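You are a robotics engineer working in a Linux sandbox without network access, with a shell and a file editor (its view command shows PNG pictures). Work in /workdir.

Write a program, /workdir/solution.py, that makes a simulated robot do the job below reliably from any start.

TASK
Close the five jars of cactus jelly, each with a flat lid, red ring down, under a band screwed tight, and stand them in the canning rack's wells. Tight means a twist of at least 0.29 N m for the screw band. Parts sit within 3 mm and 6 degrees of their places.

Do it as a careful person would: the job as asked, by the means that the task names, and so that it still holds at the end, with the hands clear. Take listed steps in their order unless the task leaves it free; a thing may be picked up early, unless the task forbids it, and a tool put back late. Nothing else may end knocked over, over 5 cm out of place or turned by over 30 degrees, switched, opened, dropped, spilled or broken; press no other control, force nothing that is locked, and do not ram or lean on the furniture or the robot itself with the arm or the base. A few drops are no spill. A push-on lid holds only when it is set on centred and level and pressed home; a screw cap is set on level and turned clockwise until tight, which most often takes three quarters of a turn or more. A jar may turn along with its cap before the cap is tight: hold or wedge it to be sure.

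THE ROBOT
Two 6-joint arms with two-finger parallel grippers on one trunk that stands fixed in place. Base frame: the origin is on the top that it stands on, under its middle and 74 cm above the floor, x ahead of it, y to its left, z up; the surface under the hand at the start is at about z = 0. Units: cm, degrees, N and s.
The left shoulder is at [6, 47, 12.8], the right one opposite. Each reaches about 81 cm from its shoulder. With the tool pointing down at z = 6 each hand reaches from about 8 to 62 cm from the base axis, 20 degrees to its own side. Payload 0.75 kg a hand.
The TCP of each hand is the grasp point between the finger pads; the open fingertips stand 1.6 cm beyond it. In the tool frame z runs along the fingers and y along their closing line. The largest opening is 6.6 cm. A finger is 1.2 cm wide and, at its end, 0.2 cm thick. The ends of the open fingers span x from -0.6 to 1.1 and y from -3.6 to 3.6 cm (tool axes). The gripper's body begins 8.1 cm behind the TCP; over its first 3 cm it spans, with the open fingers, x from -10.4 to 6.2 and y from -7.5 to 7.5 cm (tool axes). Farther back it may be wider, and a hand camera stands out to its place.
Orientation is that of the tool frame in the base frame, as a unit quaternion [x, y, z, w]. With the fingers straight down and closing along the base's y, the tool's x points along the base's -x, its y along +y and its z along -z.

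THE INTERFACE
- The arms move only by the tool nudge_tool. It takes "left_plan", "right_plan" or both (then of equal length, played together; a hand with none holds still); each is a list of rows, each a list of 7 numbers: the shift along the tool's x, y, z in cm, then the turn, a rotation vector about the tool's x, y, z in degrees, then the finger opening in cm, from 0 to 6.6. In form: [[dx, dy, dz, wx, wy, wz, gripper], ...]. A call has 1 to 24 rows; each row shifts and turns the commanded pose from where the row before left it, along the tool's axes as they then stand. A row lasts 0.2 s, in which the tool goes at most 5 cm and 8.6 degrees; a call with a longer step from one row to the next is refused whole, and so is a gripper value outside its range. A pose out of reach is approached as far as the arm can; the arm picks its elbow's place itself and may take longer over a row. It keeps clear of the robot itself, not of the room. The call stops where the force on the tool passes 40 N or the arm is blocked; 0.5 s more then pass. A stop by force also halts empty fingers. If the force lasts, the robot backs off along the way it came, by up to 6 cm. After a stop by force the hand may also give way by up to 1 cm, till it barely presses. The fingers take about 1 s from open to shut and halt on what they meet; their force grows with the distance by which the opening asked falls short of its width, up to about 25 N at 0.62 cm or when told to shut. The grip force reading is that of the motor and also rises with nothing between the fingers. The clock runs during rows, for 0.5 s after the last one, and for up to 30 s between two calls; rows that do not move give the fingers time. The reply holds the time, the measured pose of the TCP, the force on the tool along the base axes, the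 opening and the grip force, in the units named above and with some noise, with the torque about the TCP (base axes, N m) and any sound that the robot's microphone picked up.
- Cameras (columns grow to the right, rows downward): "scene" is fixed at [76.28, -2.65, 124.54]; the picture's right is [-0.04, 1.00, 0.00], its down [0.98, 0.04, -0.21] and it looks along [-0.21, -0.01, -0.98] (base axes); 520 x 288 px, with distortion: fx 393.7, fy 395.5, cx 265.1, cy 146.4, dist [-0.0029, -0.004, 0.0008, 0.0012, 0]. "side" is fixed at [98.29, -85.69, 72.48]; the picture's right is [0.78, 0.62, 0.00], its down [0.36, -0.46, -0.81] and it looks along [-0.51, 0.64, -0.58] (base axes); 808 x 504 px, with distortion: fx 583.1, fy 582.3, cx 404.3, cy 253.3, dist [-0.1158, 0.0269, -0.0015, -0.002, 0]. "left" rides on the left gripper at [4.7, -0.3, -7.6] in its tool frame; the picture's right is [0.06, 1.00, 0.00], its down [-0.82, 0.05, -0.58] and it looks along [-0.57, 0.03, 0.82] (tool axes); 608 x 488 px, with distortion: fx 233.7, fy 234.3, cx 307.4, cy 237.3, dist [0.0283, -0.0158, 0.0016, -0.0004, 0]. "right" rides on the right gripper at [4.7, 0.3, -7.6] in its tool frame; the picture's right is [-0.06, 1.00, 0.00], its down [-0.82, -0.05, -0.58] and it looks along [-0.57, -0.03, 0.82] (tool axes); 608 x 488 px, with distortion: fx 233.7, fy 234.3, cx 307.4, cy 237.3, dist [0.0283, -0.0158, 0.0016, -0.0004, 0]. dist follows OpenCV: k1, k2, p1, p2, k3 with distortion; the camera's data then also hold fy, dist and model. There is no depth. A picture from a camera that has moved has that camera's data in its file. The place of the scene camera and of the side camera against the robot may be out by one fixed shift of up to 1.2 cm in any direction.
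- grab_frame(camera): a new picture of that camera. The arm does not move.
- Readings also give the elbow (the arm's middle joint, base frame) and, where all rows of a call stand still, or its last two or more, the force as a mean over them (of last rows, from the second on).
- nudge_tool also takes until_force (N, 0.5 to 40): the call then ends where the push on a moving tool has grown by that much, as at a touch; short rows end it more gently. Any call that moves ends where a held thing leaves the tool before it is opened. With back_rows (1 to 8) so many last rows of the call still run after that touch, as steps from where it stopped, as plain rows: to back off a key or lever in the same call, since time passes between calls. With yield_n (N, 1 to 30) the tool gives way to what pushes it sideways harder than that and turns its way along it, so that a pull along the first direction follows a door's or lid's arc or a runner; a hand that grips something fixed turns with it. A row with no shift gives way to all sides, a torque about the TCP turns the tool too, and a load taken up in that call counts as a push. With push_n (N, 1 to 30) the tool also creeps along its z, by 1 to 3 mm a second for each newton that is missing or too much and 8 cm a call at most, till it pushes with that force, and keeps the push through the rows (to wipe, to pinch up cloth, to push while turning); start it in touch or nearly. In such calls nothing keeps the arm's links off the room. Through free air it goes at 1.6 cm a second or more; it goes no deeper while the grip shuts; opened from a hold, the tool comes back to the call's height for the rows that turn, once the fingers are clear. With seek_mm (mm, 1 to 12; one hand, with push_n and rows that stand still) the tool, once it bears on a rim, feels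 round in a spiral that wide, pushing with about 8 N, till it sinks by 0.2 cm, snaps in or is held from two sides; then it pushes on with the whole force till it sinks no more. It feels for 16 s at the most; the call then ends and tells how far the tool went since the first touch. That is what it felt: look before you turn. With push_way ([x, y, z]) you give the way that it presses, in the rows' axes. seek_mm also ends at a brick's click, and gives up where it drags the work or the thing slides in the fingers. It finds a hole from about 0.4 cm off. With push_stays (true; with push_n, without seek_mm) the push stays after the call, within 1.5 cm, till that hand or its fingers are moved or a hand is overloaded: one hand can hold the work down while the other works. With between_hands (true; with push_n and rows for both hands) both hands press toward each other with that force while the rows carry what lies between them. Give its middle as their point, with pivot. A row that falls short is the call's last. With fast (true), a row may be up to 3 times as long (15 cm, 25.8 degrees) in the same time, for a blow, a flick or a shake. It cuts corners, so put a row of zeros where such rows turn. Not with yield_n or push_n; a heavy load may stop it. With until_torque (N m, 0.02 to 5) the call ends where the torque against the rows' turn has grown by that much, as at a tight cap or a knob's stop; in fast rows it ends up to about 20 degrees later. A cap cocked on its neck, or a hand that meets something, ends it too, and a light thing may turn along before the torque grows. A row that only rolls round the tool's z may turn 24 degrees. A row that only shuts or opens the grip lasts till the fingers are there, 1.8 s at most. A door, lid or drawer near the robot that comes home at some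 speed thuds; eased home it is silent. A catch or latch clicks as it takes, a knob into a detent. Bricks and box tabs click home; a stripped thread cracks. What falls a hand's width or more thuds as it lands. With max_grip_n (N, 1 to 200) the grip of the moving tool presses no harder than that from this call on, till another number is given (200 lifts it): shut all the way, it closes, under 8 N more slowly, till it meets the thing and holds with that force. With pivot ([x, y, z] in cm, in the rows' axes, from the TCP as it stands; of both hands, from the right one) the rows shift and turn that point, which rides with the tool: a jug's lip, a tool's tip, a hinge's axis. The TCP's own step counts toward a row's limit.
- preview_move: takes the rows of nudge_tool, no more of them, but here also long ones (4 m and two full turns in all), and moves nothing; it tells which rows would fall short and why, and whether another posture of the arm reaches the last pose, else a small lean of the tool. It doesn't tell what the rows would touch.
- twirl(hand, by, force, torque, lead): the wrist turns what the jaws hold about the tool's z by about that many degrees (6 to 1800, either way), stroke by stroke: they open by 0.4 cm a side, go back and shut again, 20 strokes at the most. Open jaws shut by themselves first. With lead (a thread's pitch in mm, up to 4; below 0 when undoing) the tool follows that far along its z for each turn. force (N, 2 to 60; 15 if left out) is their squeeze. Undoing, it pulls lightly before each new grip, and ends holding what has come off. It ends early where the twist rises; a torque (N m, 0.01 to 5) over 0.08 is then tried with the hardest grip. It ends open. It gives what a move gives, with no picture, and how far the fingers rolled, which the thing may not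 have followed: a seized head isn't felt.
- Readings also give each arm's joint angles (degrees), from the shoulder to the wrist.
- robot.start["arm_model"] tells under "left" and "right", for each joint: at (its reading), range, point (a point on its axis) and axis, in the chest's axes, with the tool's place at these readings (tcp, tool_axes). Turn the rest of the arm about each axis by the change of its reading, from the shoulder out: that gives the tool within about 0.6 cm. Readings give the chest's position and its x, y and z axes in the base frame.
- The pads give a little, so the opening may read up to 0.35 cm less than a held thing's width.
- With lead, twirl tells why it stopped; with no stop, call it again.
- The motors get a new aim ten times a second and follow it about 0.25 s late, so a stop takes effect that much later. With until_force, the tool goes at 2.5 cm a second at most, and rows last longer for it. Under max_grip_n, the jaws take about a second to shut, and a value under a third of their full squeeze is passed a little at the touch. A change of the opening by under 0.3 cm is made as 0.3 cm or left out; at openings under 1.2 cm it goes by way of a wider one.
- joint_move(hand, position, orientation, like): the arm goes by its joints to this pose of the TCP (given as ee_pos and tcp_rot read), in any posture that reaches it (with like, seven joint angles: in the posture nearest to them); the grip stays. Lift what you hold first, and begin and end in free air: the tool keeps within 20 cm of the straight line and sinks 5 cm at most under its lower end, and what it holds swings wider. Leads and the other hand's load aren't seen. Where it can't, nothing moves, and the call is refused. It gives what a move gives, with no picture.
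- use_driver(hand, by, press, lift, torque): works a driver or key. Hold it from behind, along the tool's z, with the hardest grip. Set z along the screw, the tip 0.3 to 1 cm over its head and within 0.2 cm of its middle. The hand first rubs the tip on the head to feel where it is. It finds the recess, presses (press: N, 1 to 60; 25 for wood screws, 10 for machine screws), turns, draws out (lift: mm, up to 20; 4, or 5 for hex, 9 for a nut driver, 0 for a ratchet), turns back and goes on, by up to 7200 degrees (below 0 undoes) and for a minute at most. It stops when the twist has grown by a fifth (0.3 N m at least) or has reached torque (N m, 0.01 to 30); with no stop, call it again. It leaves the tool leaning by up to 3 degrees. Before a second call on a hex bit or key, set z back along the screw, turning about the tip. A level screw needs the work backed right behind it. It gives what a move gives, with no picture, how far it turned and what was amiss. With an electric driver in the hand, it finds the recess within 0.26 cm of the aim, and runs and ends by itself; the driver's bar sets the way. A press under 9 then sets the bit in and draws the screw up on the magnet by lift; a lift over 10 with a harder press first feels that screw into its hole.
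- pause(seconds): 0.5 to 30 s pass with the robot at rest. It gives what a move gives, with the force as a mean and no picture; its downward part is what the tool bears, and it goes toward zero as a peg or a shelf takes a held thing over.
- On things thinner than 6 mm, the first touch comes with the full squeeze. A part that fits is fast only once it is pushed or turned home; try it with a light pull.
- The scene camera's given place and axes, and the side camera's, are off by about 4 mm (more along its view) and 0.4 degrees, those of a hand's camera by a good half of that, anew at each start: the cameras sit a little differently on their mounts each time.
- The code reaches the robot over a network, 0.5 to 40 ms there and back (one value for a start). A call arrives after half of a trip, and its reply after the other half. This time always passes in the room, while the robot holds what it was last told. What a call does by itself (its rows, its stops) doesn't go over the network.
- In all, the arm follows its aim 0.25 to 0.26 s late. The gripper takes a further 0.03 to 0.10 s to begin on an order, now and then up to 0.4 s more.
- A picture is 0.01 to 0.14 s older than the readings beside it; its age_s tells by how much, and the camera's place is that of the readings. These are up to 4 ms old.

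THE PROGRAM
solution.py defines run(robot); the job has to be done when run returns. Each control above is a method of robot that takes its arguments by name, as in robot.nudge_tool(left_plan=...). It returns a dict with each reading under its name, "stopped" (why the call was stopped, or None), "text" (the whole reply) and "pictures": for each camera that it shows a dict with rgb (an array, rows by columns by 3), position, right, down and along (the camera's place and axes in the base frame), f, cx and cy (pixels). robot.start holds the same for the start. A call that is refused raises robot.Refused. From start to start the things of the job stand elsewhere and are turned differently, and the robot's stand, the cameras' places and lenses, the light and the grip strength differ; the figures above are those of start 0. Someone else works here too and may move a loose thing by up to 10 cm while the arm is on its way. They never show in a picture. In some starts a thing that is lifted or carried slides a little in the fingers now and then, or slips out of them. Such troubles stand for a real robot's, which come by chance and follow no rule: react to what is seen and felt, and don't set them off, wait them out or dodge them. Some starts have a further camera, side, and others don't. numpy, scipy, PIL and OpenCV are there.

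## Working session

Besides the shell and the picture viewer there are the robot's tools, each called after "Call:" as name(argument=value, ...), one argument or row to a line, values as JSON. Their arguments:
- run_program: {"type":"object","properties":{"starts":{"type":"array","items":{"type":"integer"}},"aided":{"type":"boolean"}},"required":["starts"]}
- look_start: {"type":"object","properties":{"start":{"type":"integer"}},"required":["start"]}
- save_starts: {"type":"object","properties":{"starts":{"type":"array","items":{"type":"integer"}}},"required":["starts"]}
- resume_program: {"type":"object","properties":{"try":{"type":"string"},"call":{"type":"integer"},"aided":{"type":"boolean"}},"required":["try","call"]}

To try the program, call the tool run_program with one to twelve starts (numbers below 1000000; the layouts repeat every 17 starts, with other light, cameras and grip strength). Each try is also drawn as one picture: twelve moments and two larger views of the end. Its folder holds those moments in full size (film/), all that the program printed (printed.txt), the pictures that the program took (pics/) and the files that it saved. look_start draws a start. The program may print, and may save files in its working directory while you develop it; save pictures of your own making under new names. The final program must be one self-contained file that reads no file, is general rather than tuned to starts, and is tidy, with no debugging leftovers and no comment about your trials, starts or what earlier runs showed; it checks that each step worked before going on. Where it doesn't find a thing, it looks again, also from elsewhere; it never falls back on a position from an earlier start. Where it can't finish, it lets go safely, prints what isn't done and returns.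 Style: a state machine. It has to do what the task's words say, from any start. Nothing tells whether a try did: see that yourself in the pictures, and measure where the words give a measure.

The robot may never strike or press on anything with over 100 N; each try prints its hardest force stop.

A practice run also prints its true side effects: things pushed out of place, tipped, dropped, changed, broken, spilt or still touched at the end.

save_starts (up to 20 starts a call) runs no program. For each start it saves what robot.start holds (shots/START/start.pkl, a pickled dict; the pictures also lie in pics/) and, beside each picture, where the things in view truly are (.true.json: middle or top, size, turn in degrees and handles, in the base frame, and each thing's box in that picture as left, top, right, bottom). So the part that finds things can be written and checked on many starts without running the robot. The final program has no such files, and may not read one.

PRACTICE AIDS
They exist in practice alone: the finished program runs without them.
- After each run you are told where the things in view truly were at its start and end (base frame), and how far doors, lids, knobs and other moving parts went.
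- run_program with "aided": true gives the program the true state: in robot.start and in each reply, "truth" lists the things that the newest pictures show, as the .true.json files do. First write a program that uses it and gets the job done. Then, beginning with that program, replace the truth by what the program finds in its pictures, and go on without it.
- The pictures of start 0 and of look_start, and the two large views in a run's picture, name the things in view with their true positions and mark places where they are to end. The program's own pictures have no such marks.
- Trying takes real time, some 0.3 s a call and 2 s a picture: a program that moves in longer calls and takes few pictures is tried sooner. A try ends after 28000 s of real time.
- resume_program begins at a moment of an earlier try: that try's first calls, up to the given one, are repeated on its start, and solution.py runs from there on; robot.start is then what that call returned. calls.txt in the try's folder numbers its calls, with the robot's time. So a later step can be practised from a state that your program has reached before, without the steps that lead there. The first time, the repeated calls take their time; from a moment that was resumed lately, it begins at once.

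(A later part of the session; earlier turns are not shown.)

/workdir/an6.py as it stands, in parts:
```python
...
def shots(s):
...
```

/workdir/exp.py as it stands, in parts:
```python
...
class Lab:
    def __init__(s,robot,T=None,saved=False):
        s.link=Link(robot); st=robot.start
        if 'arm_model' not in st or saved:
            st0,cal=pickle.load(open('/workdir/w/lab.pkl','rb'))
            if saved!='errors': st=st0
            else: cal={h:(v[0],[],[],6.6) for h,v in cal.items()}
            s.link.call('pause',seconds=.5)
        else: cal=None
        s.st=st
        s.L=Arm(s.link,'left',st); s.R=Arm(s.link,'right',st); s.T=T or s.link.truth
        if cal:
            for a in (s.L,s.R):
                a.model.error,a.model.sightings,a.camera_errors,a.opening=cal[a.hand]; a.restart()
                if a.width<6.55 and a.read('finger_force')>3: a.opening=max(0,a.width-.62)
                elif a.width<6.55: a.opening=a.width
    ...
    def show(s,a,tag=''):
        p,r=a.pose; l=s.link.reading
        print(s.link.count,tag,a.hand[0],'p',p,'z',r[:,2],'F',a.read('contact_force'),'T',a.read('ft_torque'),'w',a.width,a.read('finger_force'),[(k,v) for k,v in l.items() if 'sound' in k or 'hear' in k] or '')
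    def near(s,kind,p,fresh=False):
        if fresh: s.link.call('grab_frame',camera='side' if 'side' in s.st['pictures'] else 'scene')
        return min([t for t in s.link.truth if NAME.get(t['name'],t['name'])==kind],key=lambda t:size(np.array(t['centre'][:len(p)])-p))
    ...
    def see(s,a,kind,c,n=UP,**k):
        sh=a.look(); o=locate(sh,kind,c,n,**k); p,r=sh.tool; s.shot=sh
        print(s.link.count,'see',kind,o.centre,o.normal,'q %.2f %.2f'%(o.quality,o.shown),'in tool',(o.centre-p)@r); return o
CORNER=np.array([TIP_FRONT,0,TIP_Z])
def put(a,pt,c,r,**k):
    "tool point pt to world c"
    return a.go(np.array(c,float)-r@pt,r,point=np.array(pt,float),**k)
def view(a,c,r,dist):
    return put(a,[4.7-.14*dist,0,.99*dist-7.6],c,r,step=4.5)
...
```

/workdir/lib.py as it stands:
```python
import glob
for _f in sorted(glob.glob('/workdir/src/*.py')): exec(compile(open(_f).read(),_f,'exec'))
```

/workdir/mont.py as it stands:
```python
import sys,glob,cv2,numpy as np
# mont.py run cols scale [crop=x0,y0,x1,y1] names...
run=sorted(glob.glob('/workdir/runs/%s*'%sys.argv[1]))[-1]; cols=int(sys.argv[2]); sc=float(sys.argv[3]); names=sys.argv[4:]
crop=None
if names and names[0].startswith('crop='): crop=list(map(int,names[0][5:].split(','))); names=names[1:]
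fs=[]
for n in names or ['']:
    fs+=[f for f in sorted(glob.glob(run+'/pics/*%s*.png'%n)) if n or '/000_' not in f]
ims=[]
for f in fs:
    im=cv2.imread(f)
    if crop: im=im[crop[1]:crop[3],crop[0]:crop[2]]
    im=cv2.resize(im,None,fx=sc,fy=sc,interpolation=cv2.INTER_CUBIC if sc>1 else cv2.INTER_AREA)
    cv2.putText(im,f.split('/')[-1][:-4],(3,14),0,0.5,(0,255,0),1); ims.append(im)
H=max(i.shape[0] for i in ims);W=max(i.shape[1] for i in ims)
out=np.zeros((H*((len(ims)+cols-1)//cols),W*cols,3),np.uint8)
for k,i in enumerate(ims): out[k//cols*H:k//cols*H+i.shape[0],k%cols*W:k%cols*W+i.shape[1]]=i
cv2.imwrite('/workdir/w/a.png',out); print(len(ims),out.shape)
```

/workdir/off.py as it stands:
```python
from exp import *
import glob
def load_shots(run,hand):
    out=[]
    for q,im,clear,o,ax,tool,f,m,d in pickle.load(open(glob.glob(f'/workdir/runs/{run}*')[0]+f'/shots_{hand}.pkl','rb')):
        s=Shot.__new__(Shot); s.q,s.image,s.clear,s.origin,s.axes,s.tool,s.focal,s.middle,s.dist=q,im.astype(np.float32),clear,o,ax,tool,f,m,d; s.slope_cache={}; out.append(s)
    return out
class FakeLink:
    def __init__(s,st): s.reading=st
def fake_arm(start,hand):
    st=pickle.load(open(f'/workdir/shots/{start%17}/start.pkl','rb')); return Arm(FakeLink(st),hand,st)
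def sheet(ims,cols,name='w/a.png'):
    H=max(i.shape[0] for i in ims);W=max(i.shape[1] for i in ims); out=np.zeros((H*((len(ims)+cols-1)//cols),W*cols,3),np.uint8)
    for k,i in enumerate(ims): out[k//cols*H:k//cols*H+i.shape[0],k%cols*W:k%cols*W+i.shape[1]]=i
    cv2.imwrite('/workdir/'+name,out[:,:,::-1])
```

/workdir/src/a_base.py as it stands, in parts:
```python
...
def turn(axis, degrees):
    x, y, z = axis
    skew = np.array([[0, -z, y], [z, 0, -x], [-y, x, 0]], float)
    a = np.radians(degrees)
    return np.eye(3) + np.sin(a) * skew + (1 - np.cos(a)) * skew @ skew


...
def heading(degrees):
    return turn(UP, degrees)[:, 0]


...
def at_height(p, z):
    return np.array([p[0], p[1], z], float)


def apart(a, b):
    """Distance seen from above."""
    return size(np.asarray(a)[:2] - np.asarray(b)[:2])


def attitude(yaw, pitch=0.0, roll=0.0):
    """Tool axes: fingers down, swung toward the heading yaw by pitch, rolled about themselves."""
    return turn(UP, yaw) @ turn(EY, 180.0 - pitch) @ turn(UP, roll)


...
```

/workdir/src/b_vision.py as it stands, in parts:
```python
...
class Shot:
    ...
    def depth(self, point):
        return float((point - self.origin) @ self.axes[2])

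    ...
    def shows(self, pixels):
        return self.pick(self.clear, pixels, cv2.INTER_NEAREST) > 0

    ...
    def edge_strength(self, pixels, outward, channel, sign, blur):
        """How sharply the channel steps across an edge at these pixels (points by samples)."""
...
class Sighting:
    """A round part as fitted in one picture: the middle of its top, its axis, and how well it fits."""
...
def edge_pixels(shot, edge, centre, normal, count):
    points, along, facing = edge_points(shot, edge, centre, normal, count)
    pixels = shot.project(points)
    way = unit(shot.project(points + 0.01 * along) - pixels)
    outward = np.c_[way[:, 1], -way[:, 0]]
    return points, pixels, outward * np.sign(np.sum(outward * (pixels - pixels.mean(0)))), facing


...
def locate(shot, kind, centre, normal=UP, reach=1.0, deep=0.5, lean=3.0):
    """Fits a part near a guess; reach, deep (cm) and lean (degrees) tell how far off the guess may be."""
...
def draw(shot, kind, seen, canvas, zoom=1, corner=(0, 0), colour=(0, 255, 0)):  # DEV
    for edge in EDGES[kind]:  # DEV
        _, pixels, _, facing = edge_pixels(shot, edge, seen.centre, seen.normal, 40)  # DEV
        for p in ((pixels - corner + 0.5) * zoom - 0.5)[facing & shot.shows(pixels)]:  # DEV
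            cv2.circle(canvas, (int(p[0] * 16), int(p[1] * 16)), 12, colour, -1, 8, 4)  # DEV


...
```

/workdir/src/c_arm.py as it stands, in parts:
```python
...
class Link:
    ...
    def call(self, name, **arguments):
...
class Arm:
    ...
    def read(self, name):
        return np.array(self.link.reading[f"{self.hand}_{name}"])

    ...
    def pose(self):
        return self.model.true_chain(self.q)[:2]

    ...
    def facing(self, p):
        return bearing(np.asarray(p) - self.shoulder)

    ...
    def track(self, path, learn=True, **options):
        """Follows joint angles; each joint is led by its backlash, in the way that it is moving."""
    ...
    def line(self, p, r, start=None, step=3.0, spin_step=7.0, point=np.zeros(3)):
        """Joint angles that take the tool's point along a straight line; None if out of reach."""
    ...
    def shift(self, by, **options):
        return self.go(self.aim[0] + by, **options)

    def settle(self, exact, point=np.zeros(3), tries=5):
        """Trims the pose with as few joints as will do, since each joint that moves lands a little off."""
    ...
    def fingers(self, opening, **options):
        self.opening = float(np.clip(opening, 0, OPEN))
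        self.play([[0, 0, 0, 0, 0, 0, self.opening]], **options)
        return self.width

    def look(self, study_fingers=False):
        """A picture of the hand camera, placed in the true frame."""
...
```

Call:
resume_program(
  try="033_start0",
  call=200,
  aided=true,
)

```text
start 0: the program ran to its end; ended at 275 s after 82 calls; force stops 0; side effects: none; picture: runs/037_start0/film.png
truly, at the start (base frame, cm): canning rack middle [45.5, -4.0, 1.9], turned 92.0 degrees; jelly jar middle [60.8, -47.2, 5.8], turned -63.0 degrees; flat lid middle [59.2, 17.0, 2.4], turned 89.0 degrees; jelly jar middle [55.9, -27.6, 5.8], turned 163.0 degrees; flat lid middle [59.3, 27.4, 2.4], turned 89.0 degrees; jelly jar middle [45.8, -31.3, 5.8], turned 0.0 degrees; flat lid middle [59.4, 37.8, 2.4], turned 89.0 degrees; jelly jar middle [32.1, -56.2, 3.4], turned 2.0 degrees; flat lid middle [59.5, 48.2, 2.4], turned 89.0 degrees; jelly jar middle [35.0, -34.8, 5.8], turned -8.0 degrees; flat lid middle [48.2, 22.3, 2.4], turned 89.0 degrees; screw band middle [37.2, 17.2, 1.8], turned 89.0 degrees; screw band middle [35.6, 28.2, 1.8], turned -80.0 degrees; screw band middle [37.4, 38.0, 1.8], turned 89.0 degrees; screw band middle [32.9, 51.1, 1.5], turned 91.0 degrees; screw band middle [48.4, 44.2, 1.8], turned 45.0 degrees
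truly, at the end (base frame, cm): canning rack middle [45.5, -4.0, 1.9], turned 92.0 degrees; jelly jar middle [60.8, -47.2, 5.8], turned -63.0 degrees; flat lid middle [59.2, 17.0, 2.4], turned 89.0 degrees; jelly jar middle [55.9, -27.6, 5.8], turned 163.0 degrees; flat lid middle [36.8, 17.2, 10.6], turned 61.0 degrees; jelly jar middle [45.8, -31.3, 5.8], turned 0.0 degrees; flat lid middle [59.4, 37.8, 2.4], turned 89.0 degrees; jelly jar middle [32.1, -56.2, 3.4], turned 2.0 degrees; flat lid middle [59.5, 48.2, 2.4], turned 89.0 degrees; jelly jar middle [36.8, 17.1, 5.8], turned 44.0 degrees; flat lid middle [48.2, 22.3, 2.4], turned 89.0 degrees; screw band middle [48.0, 32.8, 1.8], turned 115.0 degrees; screw band middle [35.6, 28.2, 1.8], turned -80.0 degrees; screw band middle [36.8, 17.1, 10.2], turned -31.0 degrees; screw band middle [32.8, 51.1, 1.5], turned 91.0 degrees; screw band middle [48.4, 44.2, 1.8], turned 45.0 degrees
7 see band [36.96 17.11 11.43] [ 0.01 -0.    1.  ] q 0.77 1.00 in tool [0.61 0.17 5.52]
CALL 9
-160 10 q 160.4 F 13 T 0.01 rel 72.0 jar 46.0 0 lid 63.0 
-160 20 q 160.3 F 24 T 0.00 rel 72.0 jar 46.0 0 lid 63.0 
-130 20 q 130.6 F 22 T -0.09 rel 43.0 jar 46.0 0 lid 63.0 
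-100 20 q 100.8 F 22 T -0.13 rel 14.0 jar 45.0 0 lid 63.0 
 -70 20 q 70.7 F 22 T -0.17 rel -16.0 jar 45.0 0 lid 63.0 
 -40 28 q 40.7 F 27 T -0.14 rel -46.0 jar 45.0 0 lid 62.0 
 -20 28 q 20.9 F 27 T -0.16 rel -66.0 jar 45.0 0 lid 62.0 
 -10 28 q 11.0 F 30 T -0.16 rel -76.0 jar 45.0 0 lid 62.0 
  -9 28 q 9.9 F 31 T -0.14 rel -77.0 jar 45.0 0 lid 62.0 
  -8 28 q 9.0 F 31 T -0.18 rel -78.0 jar 45.0 0 lid 62.0 
  -7 28 q 7.9 F 30 T -0.10 rel -78.0 jar 44.0 0 lid 62.0 
  -6 28 q 6.9 F 30 T -0.12 rel -79.0 jar 44.0 0 lid 62.0 
  -5 28 q 6.1 F 30 T -0.15 rel -80.0 jar 44.0 0 lid 62.0 
  -4 28 q 5.1 F 29 T -0.19 rel -81.0 jar 44.0 0 lid 62.0 
  -3 28 q 4.2 F 29 T -0.20 rel -82.0 jar 44.0 0 lid 61.0 
  -2 28 q 3.3 F 34 T -0.27 rel -83.0 jar 44.0 0 lid 61.0 
  -1 28 q 2.3 F 32 T -0.35 rel -83.0 jar 43.0 0 lid 60.0 
   0 28 q 1.7 F 32 T -0.38 rel -83.0 jar 43.0 0 lid 60.0 
   1 28 q 0.1 F 30 T -0.29 rel -84.0 jar 43.0 0 lid 59.0 
   2 28 q -0.5 F 31 T -0.36 rel -83.0 jar 42.0 0 lid 59.0 
   3 28 q -1.6 F 32 T -0.40 rel -84.0 jar 42.0 0 lid 58.0 
   4 28 q -2.3 F 33 T -0.37 rel -83.0 jar 41.0 0 lid 58.0 
   5 28 q -3.3 F 33 T -0.40 rel -84.0 jar 41.0 0 lid 57.0 
   4 28 q -3.4 F 36 T 0.03 rel -84.0 jar 41.0 0 lid 57.0 
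   2 28 q -2.8 F 32 T 0.39 rel -83.0 jar 41.0 0 lid 58.0 
   1 28 q -1.1 F 33 T 0.37 rel -84.0 jar 42.0 0 lid 58.0 
   0 28 q -0.0 F 28 T 0.30 rel -83.0 jar 42.0 0 lid 59.0 
  -2 28 q 1.5 F 32 T 0.31 rel -83.0 jar 42.0 0 lid 59.0 
  -3 28 q 3.1 F 32 T 0.26 rel -83.0 jar 43.0 0 lid 60.0 
  -5 28 q 4.8 F 29 T 0.21 rel -82.0 jar 43.0 0 lid 60.0 
  -6 28 q 6.1 F 31 T 0.22 rel -80.0 jar 43.0 0 lid 60.0 
  -8 28 q 7.5 F 29 T 0.19 rel -79.0 jar 43.0 0 lid 60.0 
  -9 28 q 9.0 F 30 T 0.16 rel -77.0 jar 43.0 0 lid 61.0 
 -11 28 q 10.4 F 29 T 0.16 rel -76.0 jar 43.0 0 lid 61.0 
 -12 28 q 12.3 F 32 T 0.16 rel -75.0 jar 44.0 0 lid 61.0 
 -12  0 q 12.3 F -0 T 0.07 rel -75.0 jar 44.0 0 lid 61.0
```

```bash
cd /workdir && grep -n -i "out of reach" runs/036*/calls.txt | head -3; cat > solution.py <<'E'
import sys; sys.path.insert(0,'/workdir')
from exp import *
def run(robot):
    b=Lab(robot,saved=True); a=b.L; a.opening=6.6
    print(a.pose[0],b.R.pose[0])
    a.go([30,30,26],attitude(-35,0,70)); a.go([30,32,26],attitude(-35,0,0))
    a=b.R; shots=[]
    for x,y,dist,pitch,yaw in [(42,-12,20,10,0),(45.5,-4,22,20,0),(45.5,-4,18,45,0),(50,2,16,50,0),(45.5,-4,18,30,-40),(45.5,-4,18,30,30)]:
        c=np.array([x,y,3.]); r=attitude(a.facing(c)+yaw,pitch); p=c-r@[4.7-.14*dist,0,.99*dist-7.6]
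        if a.line(p,r) is None: print('no reach',c,p); continue
        a.go(p,r,step=4.5); shots.append(a.look()); print(b.link.count,a.pose[0])
    pickle.dump([(x.q,x.image.astype(np.uint8),x.clear,x.origin,x.axes,x.tool,x.focal,x.middle,x.dist) for x in shots],open('shots_right.pkl','wb'))
E
```

```text
(no output)
```

Call:
resume_program(
  try="034_start0",
  call=264,
  aided=true,
)

```text
start 0: the program ran to its end; ended at 256 s after 15 calls; force stops 0; side effects: none; picture: runs/038_start0/film.png
truly, at the start (base frame, cm): canning rack middle [45.5, -4.0, 1.9], turned 92.0 degrees; jelly jar middle [60.8, -47.2, 5.8], turned -63.0 degrees; flat lid middle [59.2, 17.0, 2.4], turned 89.0 degrees; jelly jar middle [55.9, -27.6, 5.8], turned 163.0 degrees; flat lid middle [59.3, 27.4, 2.4], turned 89.0 degrees; jelly jar middle [45.8, -31.3, 5.8], turned 0.0 degrees; flat lid middle [59.4, 37.8, 2.4], turned 89.0 degrees; jelly jar middle [32.1, -56.2, 3.4], turned 2.0 degrees; flat lid middle [59.5, 48.2, 2.4], turned 89.0 degrees; jelly jar middle [35.0, -34.8, 5.8], turned -8.0 degrees; flat lid middle [48.2, 22.3, 2.4], turned 89.0 degrees; screw band middle [37.2, 17.2, 1.8], turned 89.0 degrees; screw band middle [35.6, 28.2, 1.8], turned -80.0 degrees; screw band middle [37.4, 38.0, 1.8], turned 89.0 degrees; screw band middle [32.9, 51.1, 1.5], turned 91.0 degrees; screw band middle [48.4, 44.2, 1.8], turned 45.0 degrees
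truly, at the end (base frame, cm): canning rack middle [45.5, -4.0, 1.9], turned 92.0 degrees; jelly jar middle [60.8, -47.2, 5.8], turned -63.0 degrees; flat lid middle [59.2, 17.0, 2.4], turned 89.0 degrees; jelly jar middle [55.9, -27.6, 5.8], turned 163.0 degrees; flat lid middle [36.8, 17.2, 10.6], turned 56.0 degrees; jelly jar middle [45.8, -31.3, 5.8], turned 0.0 degrees; flat lid middle [59.4, 37.8, 2.4], turned 89.0 degrees; jelly jar middle [32.1, -56.2, 3.4], turned 2.0 degrees; flat lid middle [59.5, 48.2, 2.4], turned 89.0 degrees; jelly jar middle [36.8, 17.2, 5.8], turned 39.0 degrees; flat lid middle [48.2, 22.3, 2.4], turned 89.0 degrees; screw band middle [48.0, 32.8, 1.8], turned 115.0 degrees; screw band middle [35.6, 28.3, 1.8], turned -80.0 degrees; screw band middle [36.8, 17.2, 10.2], turned -47.0 degrees; screw band middle [32.9, 51.1, 1.5], turned 91.0 degrees; screw band middle [48.5, 44.2, 1.8], turned 45.0 degrees
[36.8  17.14 15.92] [ 37.76 -25.42  24.67]
5 [ 41.73 -12.18  14.93]
7 [43.21 -6.19 16.84]
9 [41.82 -8.34 11.72]
11 [46.73 -1.71 10.15]
13 [42.16 -4.19 12.98]
15 [44.88 -7.34 12.93]
```

```bash
cd /workdir && python mont.py 038 3 1 right
```

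```text
6 (976, 1824, 3)
```

View /workdir/w/a.png

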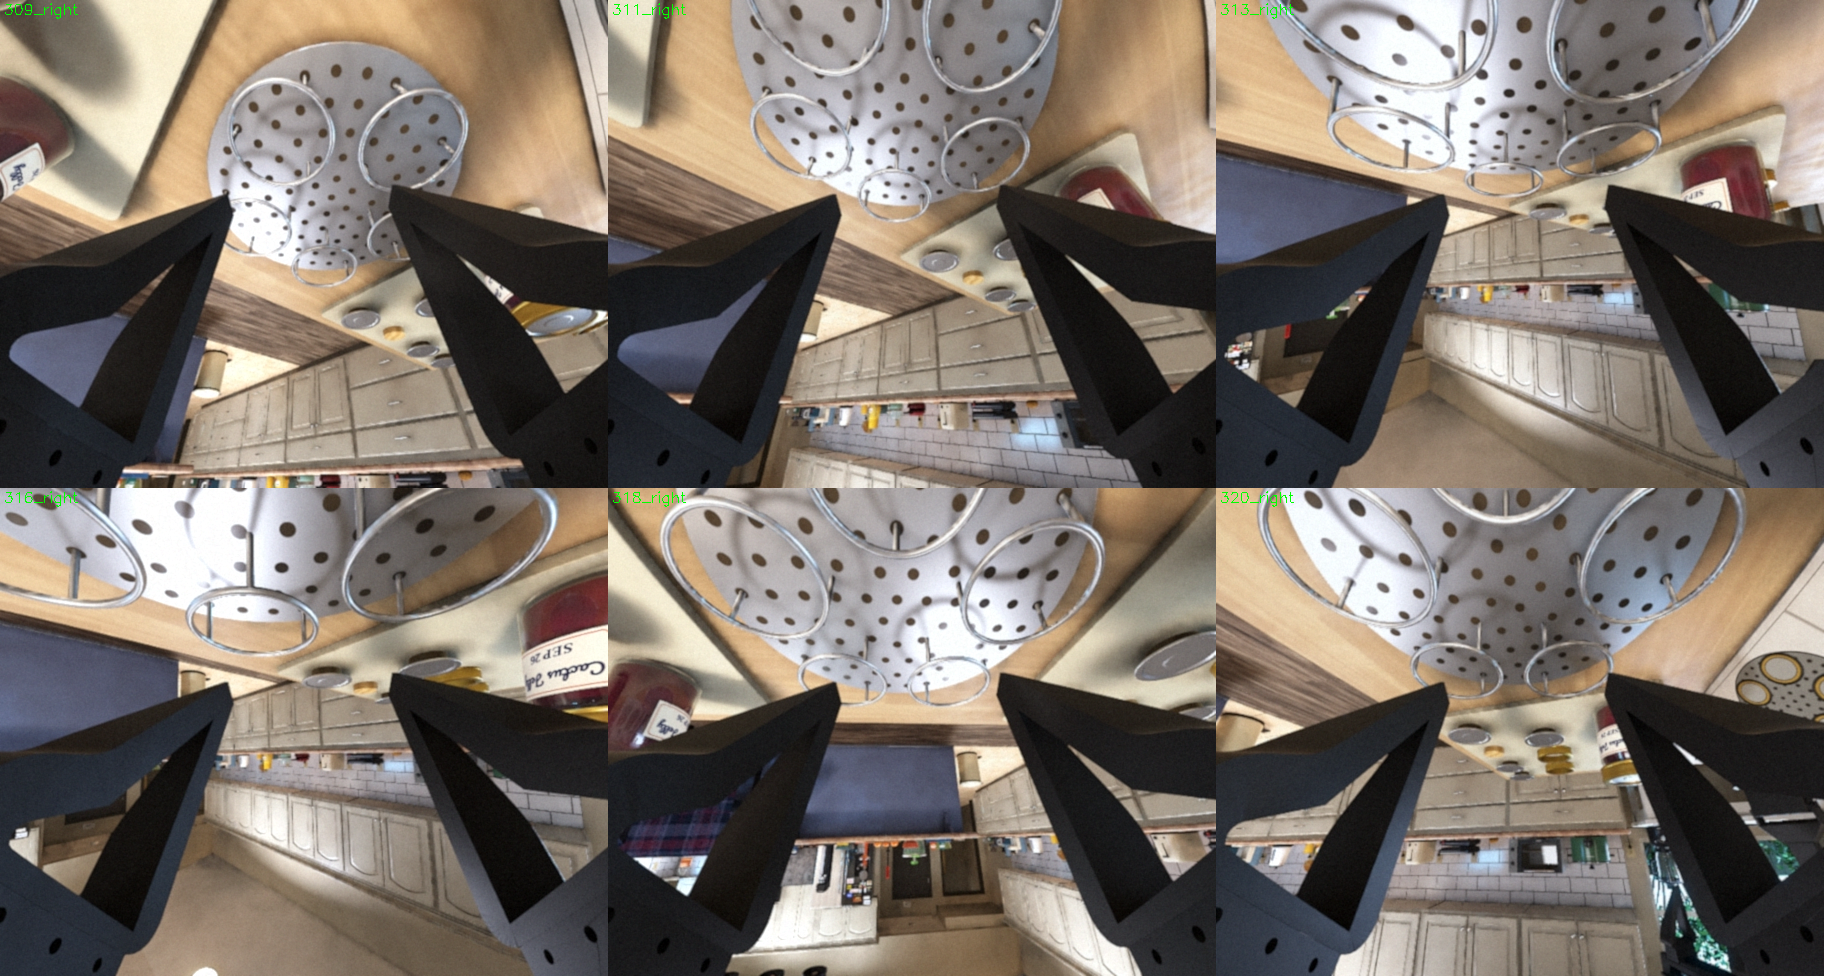

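```bash
cd /workdir && cat > t10.py <<'E'
from off import *
from scipy.optimize import minimize
S=load_shots('038','right')
def wells(x): return [np.array([x[0],x[1],x[5]])+x[3]*heading(x[2]+72*k) for k in range(5)]
def score(x,blur):
    t=0
    for s in S:
        for c in wells(x):
            for rho in (x[6],-x[6]):
                _,px,out,_=edge_pixels(s,(x[4],0,rho,ALL),c,UP,60); ok=s.shows(px)
                if ok.sum()<3 or s.depth(c)<6: continue
                st=np.maximum(s.edge_strength(px[ok][:,None],out[ok],GREY,0,blur),0); t+=np.sum(st/(st+5))
    return -t
best=min(((score([45.5+dx,-4+dy,y,8.3,3.75,3.65,.15],2.2),dx,dy,y) for dx in(-.5,0,.5) for dy in(-.8,-.4,0) for y in range(174,192,3))); print(best)
x=np.array([45.5+best[1],-4+best[2],best[3],8.3,3.75,3.65,.15])
for blur in (2.2,1.4,.8):
    x=minimize(score,x,args=(blur,),method='Nelder-Mead',options=dict(initial_simplex=np.vstack([x,x+np.diag([.2,.2,1.5,.2,.1,.2,.03])*blur/2]),maxfev=500)).x; print(x)
ims=[]
for s in S:
    im=cv2.resize(s.image.astype(np.uint8),None,fx=2,fy=2,interpolation=cv2.INTER_CUBIC)
    EDGES['well']=[(x[4],0,x[6],ALL,GREY,0),(x[4],0,-x[6],ALL,GREY,0)]
    for c in wells(x):
        if s.depth(c)>6:
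            draw(s,'well',Sighting(c,UP),im,2); o=locate(s,'well',c,UP,.4,.3,1); print((o.centre-c),round(o.quality,2),round(o.shown,2),end=' | ')
    print()
    EDGES['plate']=[(12.4,0,0,ALL,GREY,0)]
    for z,col in((.3,(255,0,0)),(1,(0,0,255))): draw(s,'plate',Sighting(np.array([x[0],x[1],z]),UP),im,2,colour=col)
    ims.append(im[:620,100:1116])
sheet([ims[0],ims[1],ims[3],ims[4]],2)
E
python t10.py
```

```text
(np.float32(-1148.8701), 0.5, -0.8, 180)
[ 46.21  -4.8  181.26   8.33   3.76   3.82   0.2 ]
[ 46.2   -4.81 181.26   8.32   3.75   3.84   0.19]
[ 46.19  -4.8  181.2    8.3    3.75   3.85   0.18]
[0.07 0.   0.08] 0.7 0.87 | [ 0.14  0.08 -0.21] 0.53 1.0 | [0.03 0.04 0.02] 0.56 0.71 | [-0.09 -0.14  0.21] 0.64 1.0 | [-0.03 -0.17  0.21] 0.78 0.43 | 
[ 0.   -0.03  0.13] 0.69 0.56 | [-0.02 -0.01  0.07] 0.49 0.47 | [-0.06  0.01  0.09] 0.59 1.0 | [0.03 0.06 0.04] 0.66 1.0 | [ 0.01 -0.03  0.08] 0.74 0.95 | 
[ 0.25  0.33 -0.4 ] 0.49 0.61 | [ 0.68  0.26 -0.66] 0.35 0.53 | [-0.03 -0.02  0.  ] 0.62 1.0 | [-0.06 -0.02  0.08] 0.72 1.0 | [-0.1  -0.2   0.16] 0.66 1.0 | 
[ 0.19  0.07 -0.15] 0.56 0.48 | [-0.07  0.    0.03] 0.71 1.0 | [-0.06 -0.01  0.08] 0.46 0.85 | 
[ 0.06 -0.12 -0.18] 0.56 0.39 | [ 0.07 -0.12 -0.16] 0.55 1.0 | [-0.17  0.    0.1 ] 0.57 0.8 | [-0.07 -0.05  0.05] 0.61 1.0 | [ 0.02  0.03 -0.01] 0.57 1.0 | 
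[-0.05 -0.01 -0.03] 0.66 0.82 | [-0.09 -0.18  0.26] 0.5 0.25 | [ 0.05  0.01 -0.14] 0.51 0.83 | [-0.08 -0.07  0.05] 0.78 0.87 | [-0.06  0.01 -0.03] 0.71 0.92 | 
```

View /workdir/w/a.png

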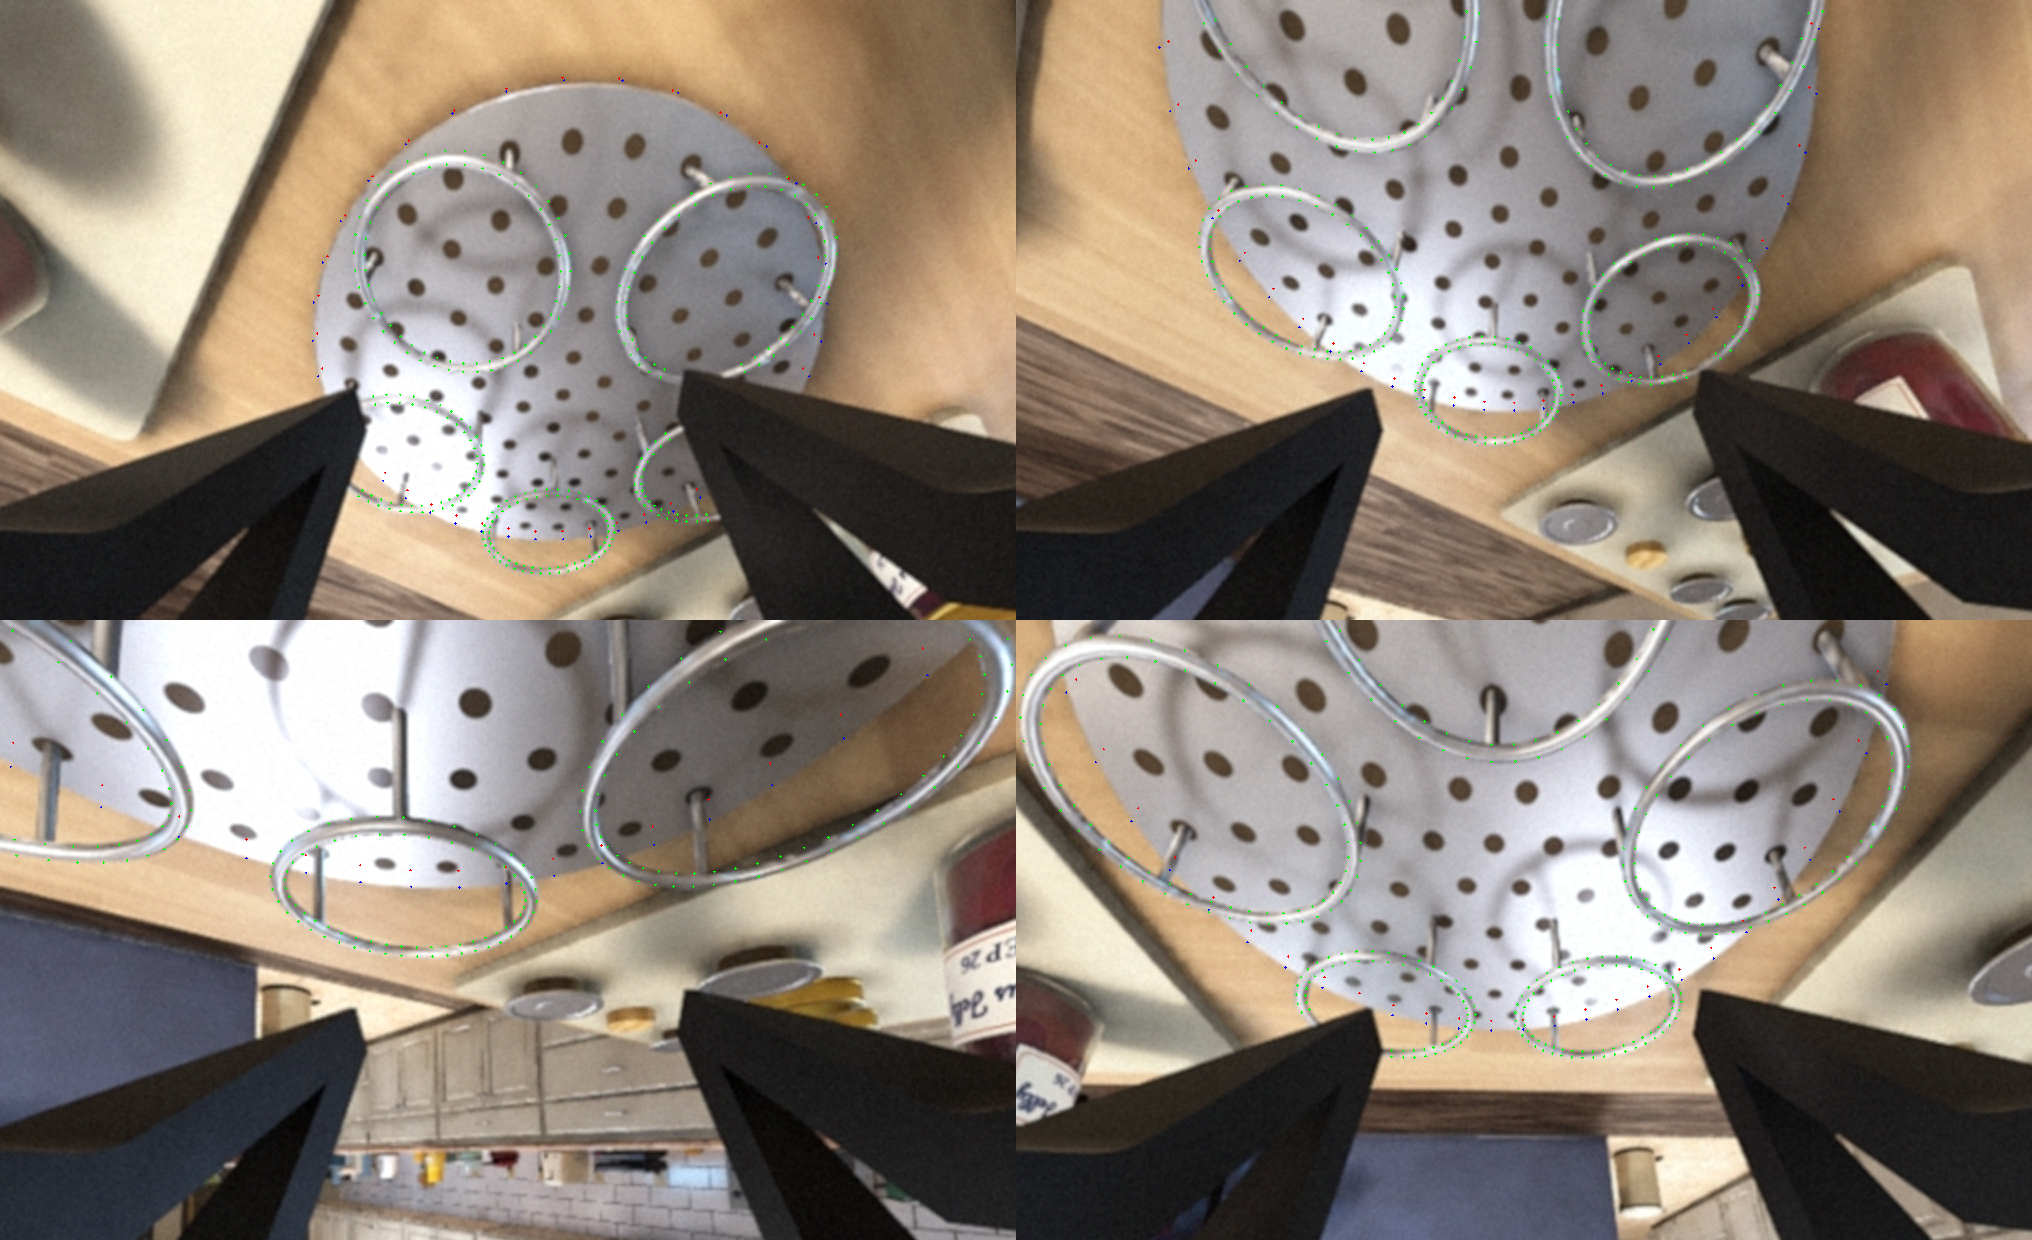

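```bash
cd /workdir && cat >> exp.py <<'E'
def closed_pick(b,a,c,pitch=65,h=6.8,tilt=10,push=.25,say=None):
    yaw=a.facing(c); f=heading(yaw); r=attitude(yaw,pitch); lat=heading(yaw+90)
    g=c-(10.02-h)*UP-.78*f
    put(a,CORNER,g-3*f+3*UP,r); put(a,CORNER,g-1.0*f,r,exact=.06); say('before'); put(a,CORNER,g+push*f,r,step=.3,learn=False); say('touch')
    a.fingers(5.7); say('closed')
    p,R=a.pose; foot=np.array([.78,0,-h]); foot=p+R@CORNER+.78*f-h*UP; held=((foot-p)@R,UP@R)
    edge=(foot+3.39*f-p)@R; r=turn(lat,tilt)@r
    put(a,edge,foot+3.39*f+.3*UP,r,step=.5,spin_step=2.5); say('tilted'); a.shift(4.5*UP,step=1.2); say('lifted')
    return held
def hold_pose(a,held,w,d,tilt,pitch):
    yaw=a.facing(w); r=attitude(yaw,pitch-tilt); n=r@held[1]
    return w-d*n,r
E
cat > solution.py <<'E'
import sys; sys.path.insert(0,'/workdir')
from exp import *
def run(robot):
    b=Lab(robot,saved=True); a=b.R; a.opening=6.6
    def say(tag):
        j=b.near('jar',[42,8],True); k=b.near('canning rack',[45,-4]); p,R=a.pose
        print(b.link.count,tag,'corner',p+R@CORNER,'w',a.width,a.read('finger_force'),'F',a.read('contact_force'),'jar',j['centre'],j['tilt'],'rack',k['centre'][:2],k['yaw'],b.link.reading.get('sound',''))
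    c=np.array([37.5,16.4,11.05]); a.go(a.pose[0]+6*UP)
    view(a,c,attitude(a.facing(c),35),17); c=b.see(a,'band',c,reach=2).centre
    P,TL=65,10
    held=closed_pick(b,a,c,P,6.8,TL,say=say); b.link.call('grab_frame',camera='right'); print('CALL',b.link.count,held)
    w=np.array([46.19,-4.8,3.8])+8.33*heading(181.2+72*3); print(w,apart(w,a.shoulder))
    put(a,held[0],*hold_pose(a,held,w,-1.8,TL,P),step=2.5); say('over'); a.settle(.08,held[0]); say('settled'); b.link.call('grab_frame',camera='right')
    put(a,held[0],*hold_pose(a,held,w,1.2,TL,P),step=.5); say('in')
    put(a,held[0],*hold_pose(a,held,w,2.6,2,P),step=.5,spin_step=2); say('righted')
    put(a,held[0],*hold_pose(a,held,w,3.6,0,P),step=.4,learn=False); say('down')
    a.fingers(6.6); say('open'); f=heading(a.facing(w))
    a.shift(-.8*f-1.2*UP,step=.4); say('off'); a.shift(-2*f+1*UP,step=1); say('back'); a.shift(-2*f+8*UP); say('up')
E
```

```text
(no output)
```

Call:
resume_program(
  try="038_start0",
  call=279,
  aided=true,
)

```text
start 0: the program crashed; ended at 258 s after 2 calls; force stops 0; side effects: none; picture: runs/039_start0/film.png
truly, at the start (base frame, cm): canning rack middle [45.5, -4.0, 1.9], turned 92.0 degrees; jelly jar middle [60.8, -47.2, 5.8], turned -63.0 degrees; flat lid middle [59.2, 17.0, 2.4], turned 89.0 degrees; jelly jar middle [55.9, -27.6, 5.8], turned 163.0 degrees; flat lid middle [59.3, 27.4, 2.4], turned 89.0 degrees; jelly jar middle [45.8, -31.3, 5.8], turned 0.0 degrees; flat lid middle [59.4, 37.8, 2.4], turned 89.0 degrees; jelly jar middle [32.1, -56.2, 3.4], turned 2.0 degrees; flat lid middle [59.5, 48.2, 2.4], turned 89.0 degrees; jelly jar middle [35.0, -34.8, 5.8], turned -8.0 degrees; flat lid middle [48.2, 22.3, 2.4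], turned 89.0 degrees; screw band middle [37.2, 17.2, 1.8], turned 89.0 degrees; screw band middle [35.6, 28.2, 1.8], turned -80.0 degrees; screw band middle [37.4, 38.0, 1.8], turned 89.0 degrees; screw band middle [32.9, 51.1, 1.5], turned 91.0 degrees; screw band middle [48.4, 44.2, 1.8], turned 45.0 degrees
truly, at the end (base frame, cm): canning rack middle [45.5, -4.0, 1.9], turned 92.0 degrees; jelly jar middle [60.8, -47.2, 5.8], turned -63.0 degrees; flat lid middle [59.2, 17.0, 2.4], turned 89.0 degrees; jelly jar middle [55.9, -27.6, 5.8], turned 163.0 degrees; flat lid middle [36.8, 17.2, 10.6], turned 56.0 degrees; jelly jar middle [45.8, -31.3, 5.8], turned 0.0 degrees; flat lid middle [59.4, 37.8, 2.4], turned 89.0 degrees; jelly jar middle [32.1, -56.2, 3.4], turned 2.0 degrees; flat lid middle [59.5, 48.2, 2.4], turned 89.0 degrees; jelly jar middle [36.8, 17.2, 5.8], turned 39.0 degrees; flat lid middle [48.2, 22.3, 2.4], turned 89.0 degrees; screw band middle [48.0, 32.8, 1.8], turned 115.0 degrees; screw band middle [35.6, 28.3, 1.8], turned -80.0 degrees; screw band middle [36.8, 17.2, 10.2], turned -47.0 degrees; screw band middle [32.9, 51.1, 1.5], turned 91.0 degrees; screw band middle [48.5, 44.2, 1.8], turned 45.0 degrees
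Traceback (most recent call last):
  File "solution.py", line 9, in run
    view(a,c,attitude(a.facing(c),35),17); c=b.see(a,'band',c,reach=2).centre
    ~~~~^^^^^^^^^^^^^^^^^^^^^^^^^^^^^^^^^
  File "/workdir/exp.py", line 55, in view
    return put(a,[4.7-.14*dist,0,.99*dist-7.6],c,r,step=4.5)
  File "/workdir/exp.py", line 53, in put
    return a.go(np.array(c,float)-r@pt,r,point=np.array(pt,float),**k)
           ~~~~^^^^^^^^^^^^^^^^^^^^^^^^^^^^^^^^^^^^^^^^^^^^^^^^^^^^^^^
  File "/workdir/src/c_arm.py", line 213, in go
    raise Trouble(f"the {self.hand} hand does not reach {p.round()}")
lib.Trouble: the right hand does not reach [36. 13. 20.]
```

```bash
cd /workdir && sed -i 's/attitude(a.facing(c),35),17)/attitude(a.facing(c),48),17)/' solution.py
```

```text
(no output)
```

Call:
resume_program(
  try="038_start0",
  call=279,
  aided=true,
)

```text
start 0: the program ran to its end; ended at 288 s after 42 calls; force stops 0; side effects: none; picture: runs/040_start0/film.png
truly, at the start (base frame, cm): canning rack middle [45.5, -4.0, 1.9], turned 92.0 degrees; jelly jar middle [60.8, -47.2, 5.8], turned -63.0 degrees; flat lid middle [59.2, 17.0, 2.4], turned 89.0 degrees; jelly jar middle [55.9, -27.6, 5.8], turned 163.0 degrees; flat lid middle [59.3, 27.4, 2.4], turned 89.0 degrees; jelly jar middle [45.8, -31.3, 5.8], turned 0.0 degrees; flat lid middle [59.4, 37.8, 2.4], turned 89.0 degrees; jelly jar middle [32.1, -56.2, 3.4], turned 2.0 degrees; flat lid middle [59.5, 48.2, 2.4], turned 89.0 degrees; jelly jar middle [35.0, -34.8, 5.8], turned -8.0 degrees; flat lid middle [48.2, 22.3, 2.4], turned 89.0 degrees; screw band middle [37.2, 17.2, 1.8], turned 89.0 degrees; screw band middle [35.6, 28.2, 1.8], turned -80.0 degrees; screw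 band middle [37.4, 38.0, 1.8], turned 89.0 degrees; screw band middle [32.9, 51.1, 1.5], turned 91.0 degrees; screw band middle [48.4, 44.2, 1.8], turned 45.0 degrees
truly, at the end (base frame, cm): canning rack middle [45.5, -4.0, 1.9], turned 92.0 degrees; jelly jar middle [60.8, -47.2, 5.8], turned -63.0 degrees; flat lid middle [59.2, 17.0, 2.4], turned 89.0 degrees; jelly jar middle [55.9, -27.6, 5.8], turned 163.0 degrees; flat lid middle [43.0, 26.9, 4.6], turned -25.0 degrees; jelly jar middle [45.8, -31.3, 5.8], turned 0.0 degrees; flat lid middle [59.4, 37.8, 2.4], turned 89.0 degrees; jelly jar middle [32.1, -56.2, 3.4], turned 2.0 degrees; flat lid middle [59.5, 48.2, 2.4], turned 89.0 degrees; jelly jar middle [40.1, 23.0, 4.5], turned -32.0 degrees; flat lid middle [48.2, 22.3, 2.4], turned 89.0 degrees; screw band middle [48.0, 32.8, 1.8], turned 115.0 degrees; screw band middle [35.6, 28.3, 1.8], turned -80.0 degrees; screw band middle [42.7, 26.5, 4.7], turned -38.0 degrees; screw band middle [32.9, 51.1, 1.5], turned 91.0 degrees; screw band middle [48.5, 44.2, 1.8], turned 45.0 degrees
4 see band [37.62 16.27 11.41] [0.01 0.02 1.  ] q 0.67 1.00 in tool [ 1.86 -0.48  9.15]
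12 before corner [36.8  14.72  8.1 ] w 6.6 0.0 F [ 0.4  1.6 -4.4] jar [36.8, 17.2, 5.8] 0 rack [45.5, -4.0] 92.0 
14 touch corner [37.46 15.92  8.99] w 6.6 0.1 F [ -4.5 -13.2   1.7] jar [36.9, 17.2, 5.8] 1 rack [45.5, -4.0] 92.0 
16 closed corner [37.47 15.94  9.01] w 6.54 24.0 F [ -4.4 -10.6   0.8] jar [36.9, 17.2, 5.8] 1 rack [45.5, -4.0] 92.0 
18 tilted corner [37.91 17.07  9.59] w 6.51 22.6 F [ -7.9 -14.7  -4.3] jar [36.7, 18.1, 6.3] 13 rack [45.5, -4.0] 92.0 
  ! 19 stopped in row 6 (right hand): the held thing left the tool; the commanded pose is now the measured one {}
20 lifted corner [37.61 17.63 14.34] w 5.61 0.1 F [-1.4 -0.2  0.3] jar [40.1, 23.0, 4.5] 88 rack [45.5, -4.0] 92.0 
CALL 21 (array([5.78, 0.03, 5.08]), array([-0.91, -0.  , -0.41]))
[52.83  0.24  3.8 ] 66.49084926338845
23 over corner [53.41  0.81 11.76] w 5.61 0.1 F [10.6  8.5 -2. ] jar [40.1, 23.0, 4.5] 88 rack [45.5, -4.0] 92.0 
27 settled corner [53.46  0.74 12.43] w 5.61 0.0 F [ 1.8  1.5 -1.2] jar [40.1, 23.0, 4.5] 88 rack [45.5, -4.0] 92.0 
30 in corner [53.01  0.44  9.81] w 5.61 0.1 F [1.4 1.6 3.6] jar [40.1, 23.0, 4.5] 88 rack [45.5, -4.0] 92.0 
32 righted corner [52.61 -0.36  8.02] w 5.61 0.0 F [2.  2.  2.1] jar [40.1, 23.0, 4.5] 88 rack [45.5, -4.0] 92.0 
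34 down corner [52.11 -0.08  7.1 ] w 5.61 0.1 F [1.4 1.1 2.5] jar [40.1, 23.0, 4.5] 88 rack [45.5, -4.0] 92.0 
36 open corner [52.09 -0.11  7.02] w 6.6 0.0 F [0.1 0.5 2.7] jar [40.1, 23.0, 4.5] 88 rack [45.5, -4.0] 92.0 
38 off corner [51.54 -0.66  5.97] w 6.6 0.1 F [0.2 1.7 3.9] jar [40.1, 23.0, 4.5] 88 rack [45.5, -4.0] 92.0 
40 back corner [50.28 -2.29  6.55] w 6.6 0.0 F [ 7.   7.3 -4. ] jar [40.1, 23.0, 4.5] 88 rack [45.5, -4.0] 92.0 
42 up corner [48.68 -3.62 14.93] w 6.6 0.0 F [ 6.   6.4 -2.1] jar [40.1, 23.0, 4.5] 88 rack [45.5, -4.0] 92.0
```

```bash
cd /workdir && cp solution.py w/s40.py && cat > solution.py <<'E'
import sys; sys.path.insert(0,'/workdir')
from exp import *
def run(robot):
    b=Lab(robot,saved='errors'); rng=np.random.default_rng(1); LOG=[]
    for a,yaw in ((b.R,25),):
        a.go(a.pose[0]+4*UP)
        for dist,pitch,z in ((45,20,20),(35,10,20),(55,35,18),(62,50,18),(68,60,16),(73,65,16),(76,70,15),(66,70,16),(50,60,20)):
            c=at_height(a.shoulder+dist*heading(yaw),z)
            for k in range(9):
                d=rng.normal(size=3)*[1,1,1]*(1 if k%2 else .5); r=attitude(yaw,pitch+rng.normal()*2,rng.normal()*2)@turn(EX,rng.normal()*1.5)
                path=a.line(c+d-r@CORNER,r,None,3 if k==0 else .5,5)
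                if path is None: continue
                q0=a.q; last=[]
                orig=a.send
                def send(cmds,**o): last.append(cmds[-1]); return orig(cmds,**o)
                a.send=send; a.track(path); del a.send
                q1=a.q; b.link.call('pause',seconds=1)
                LOG.append((q0,last[0],q1,a.q,path[-1],(path[-2] if len(path)>1 else q0)))
    pickle.dump(LOG,open('log.pkl','wb'))
E
```

```text
(no output)
```

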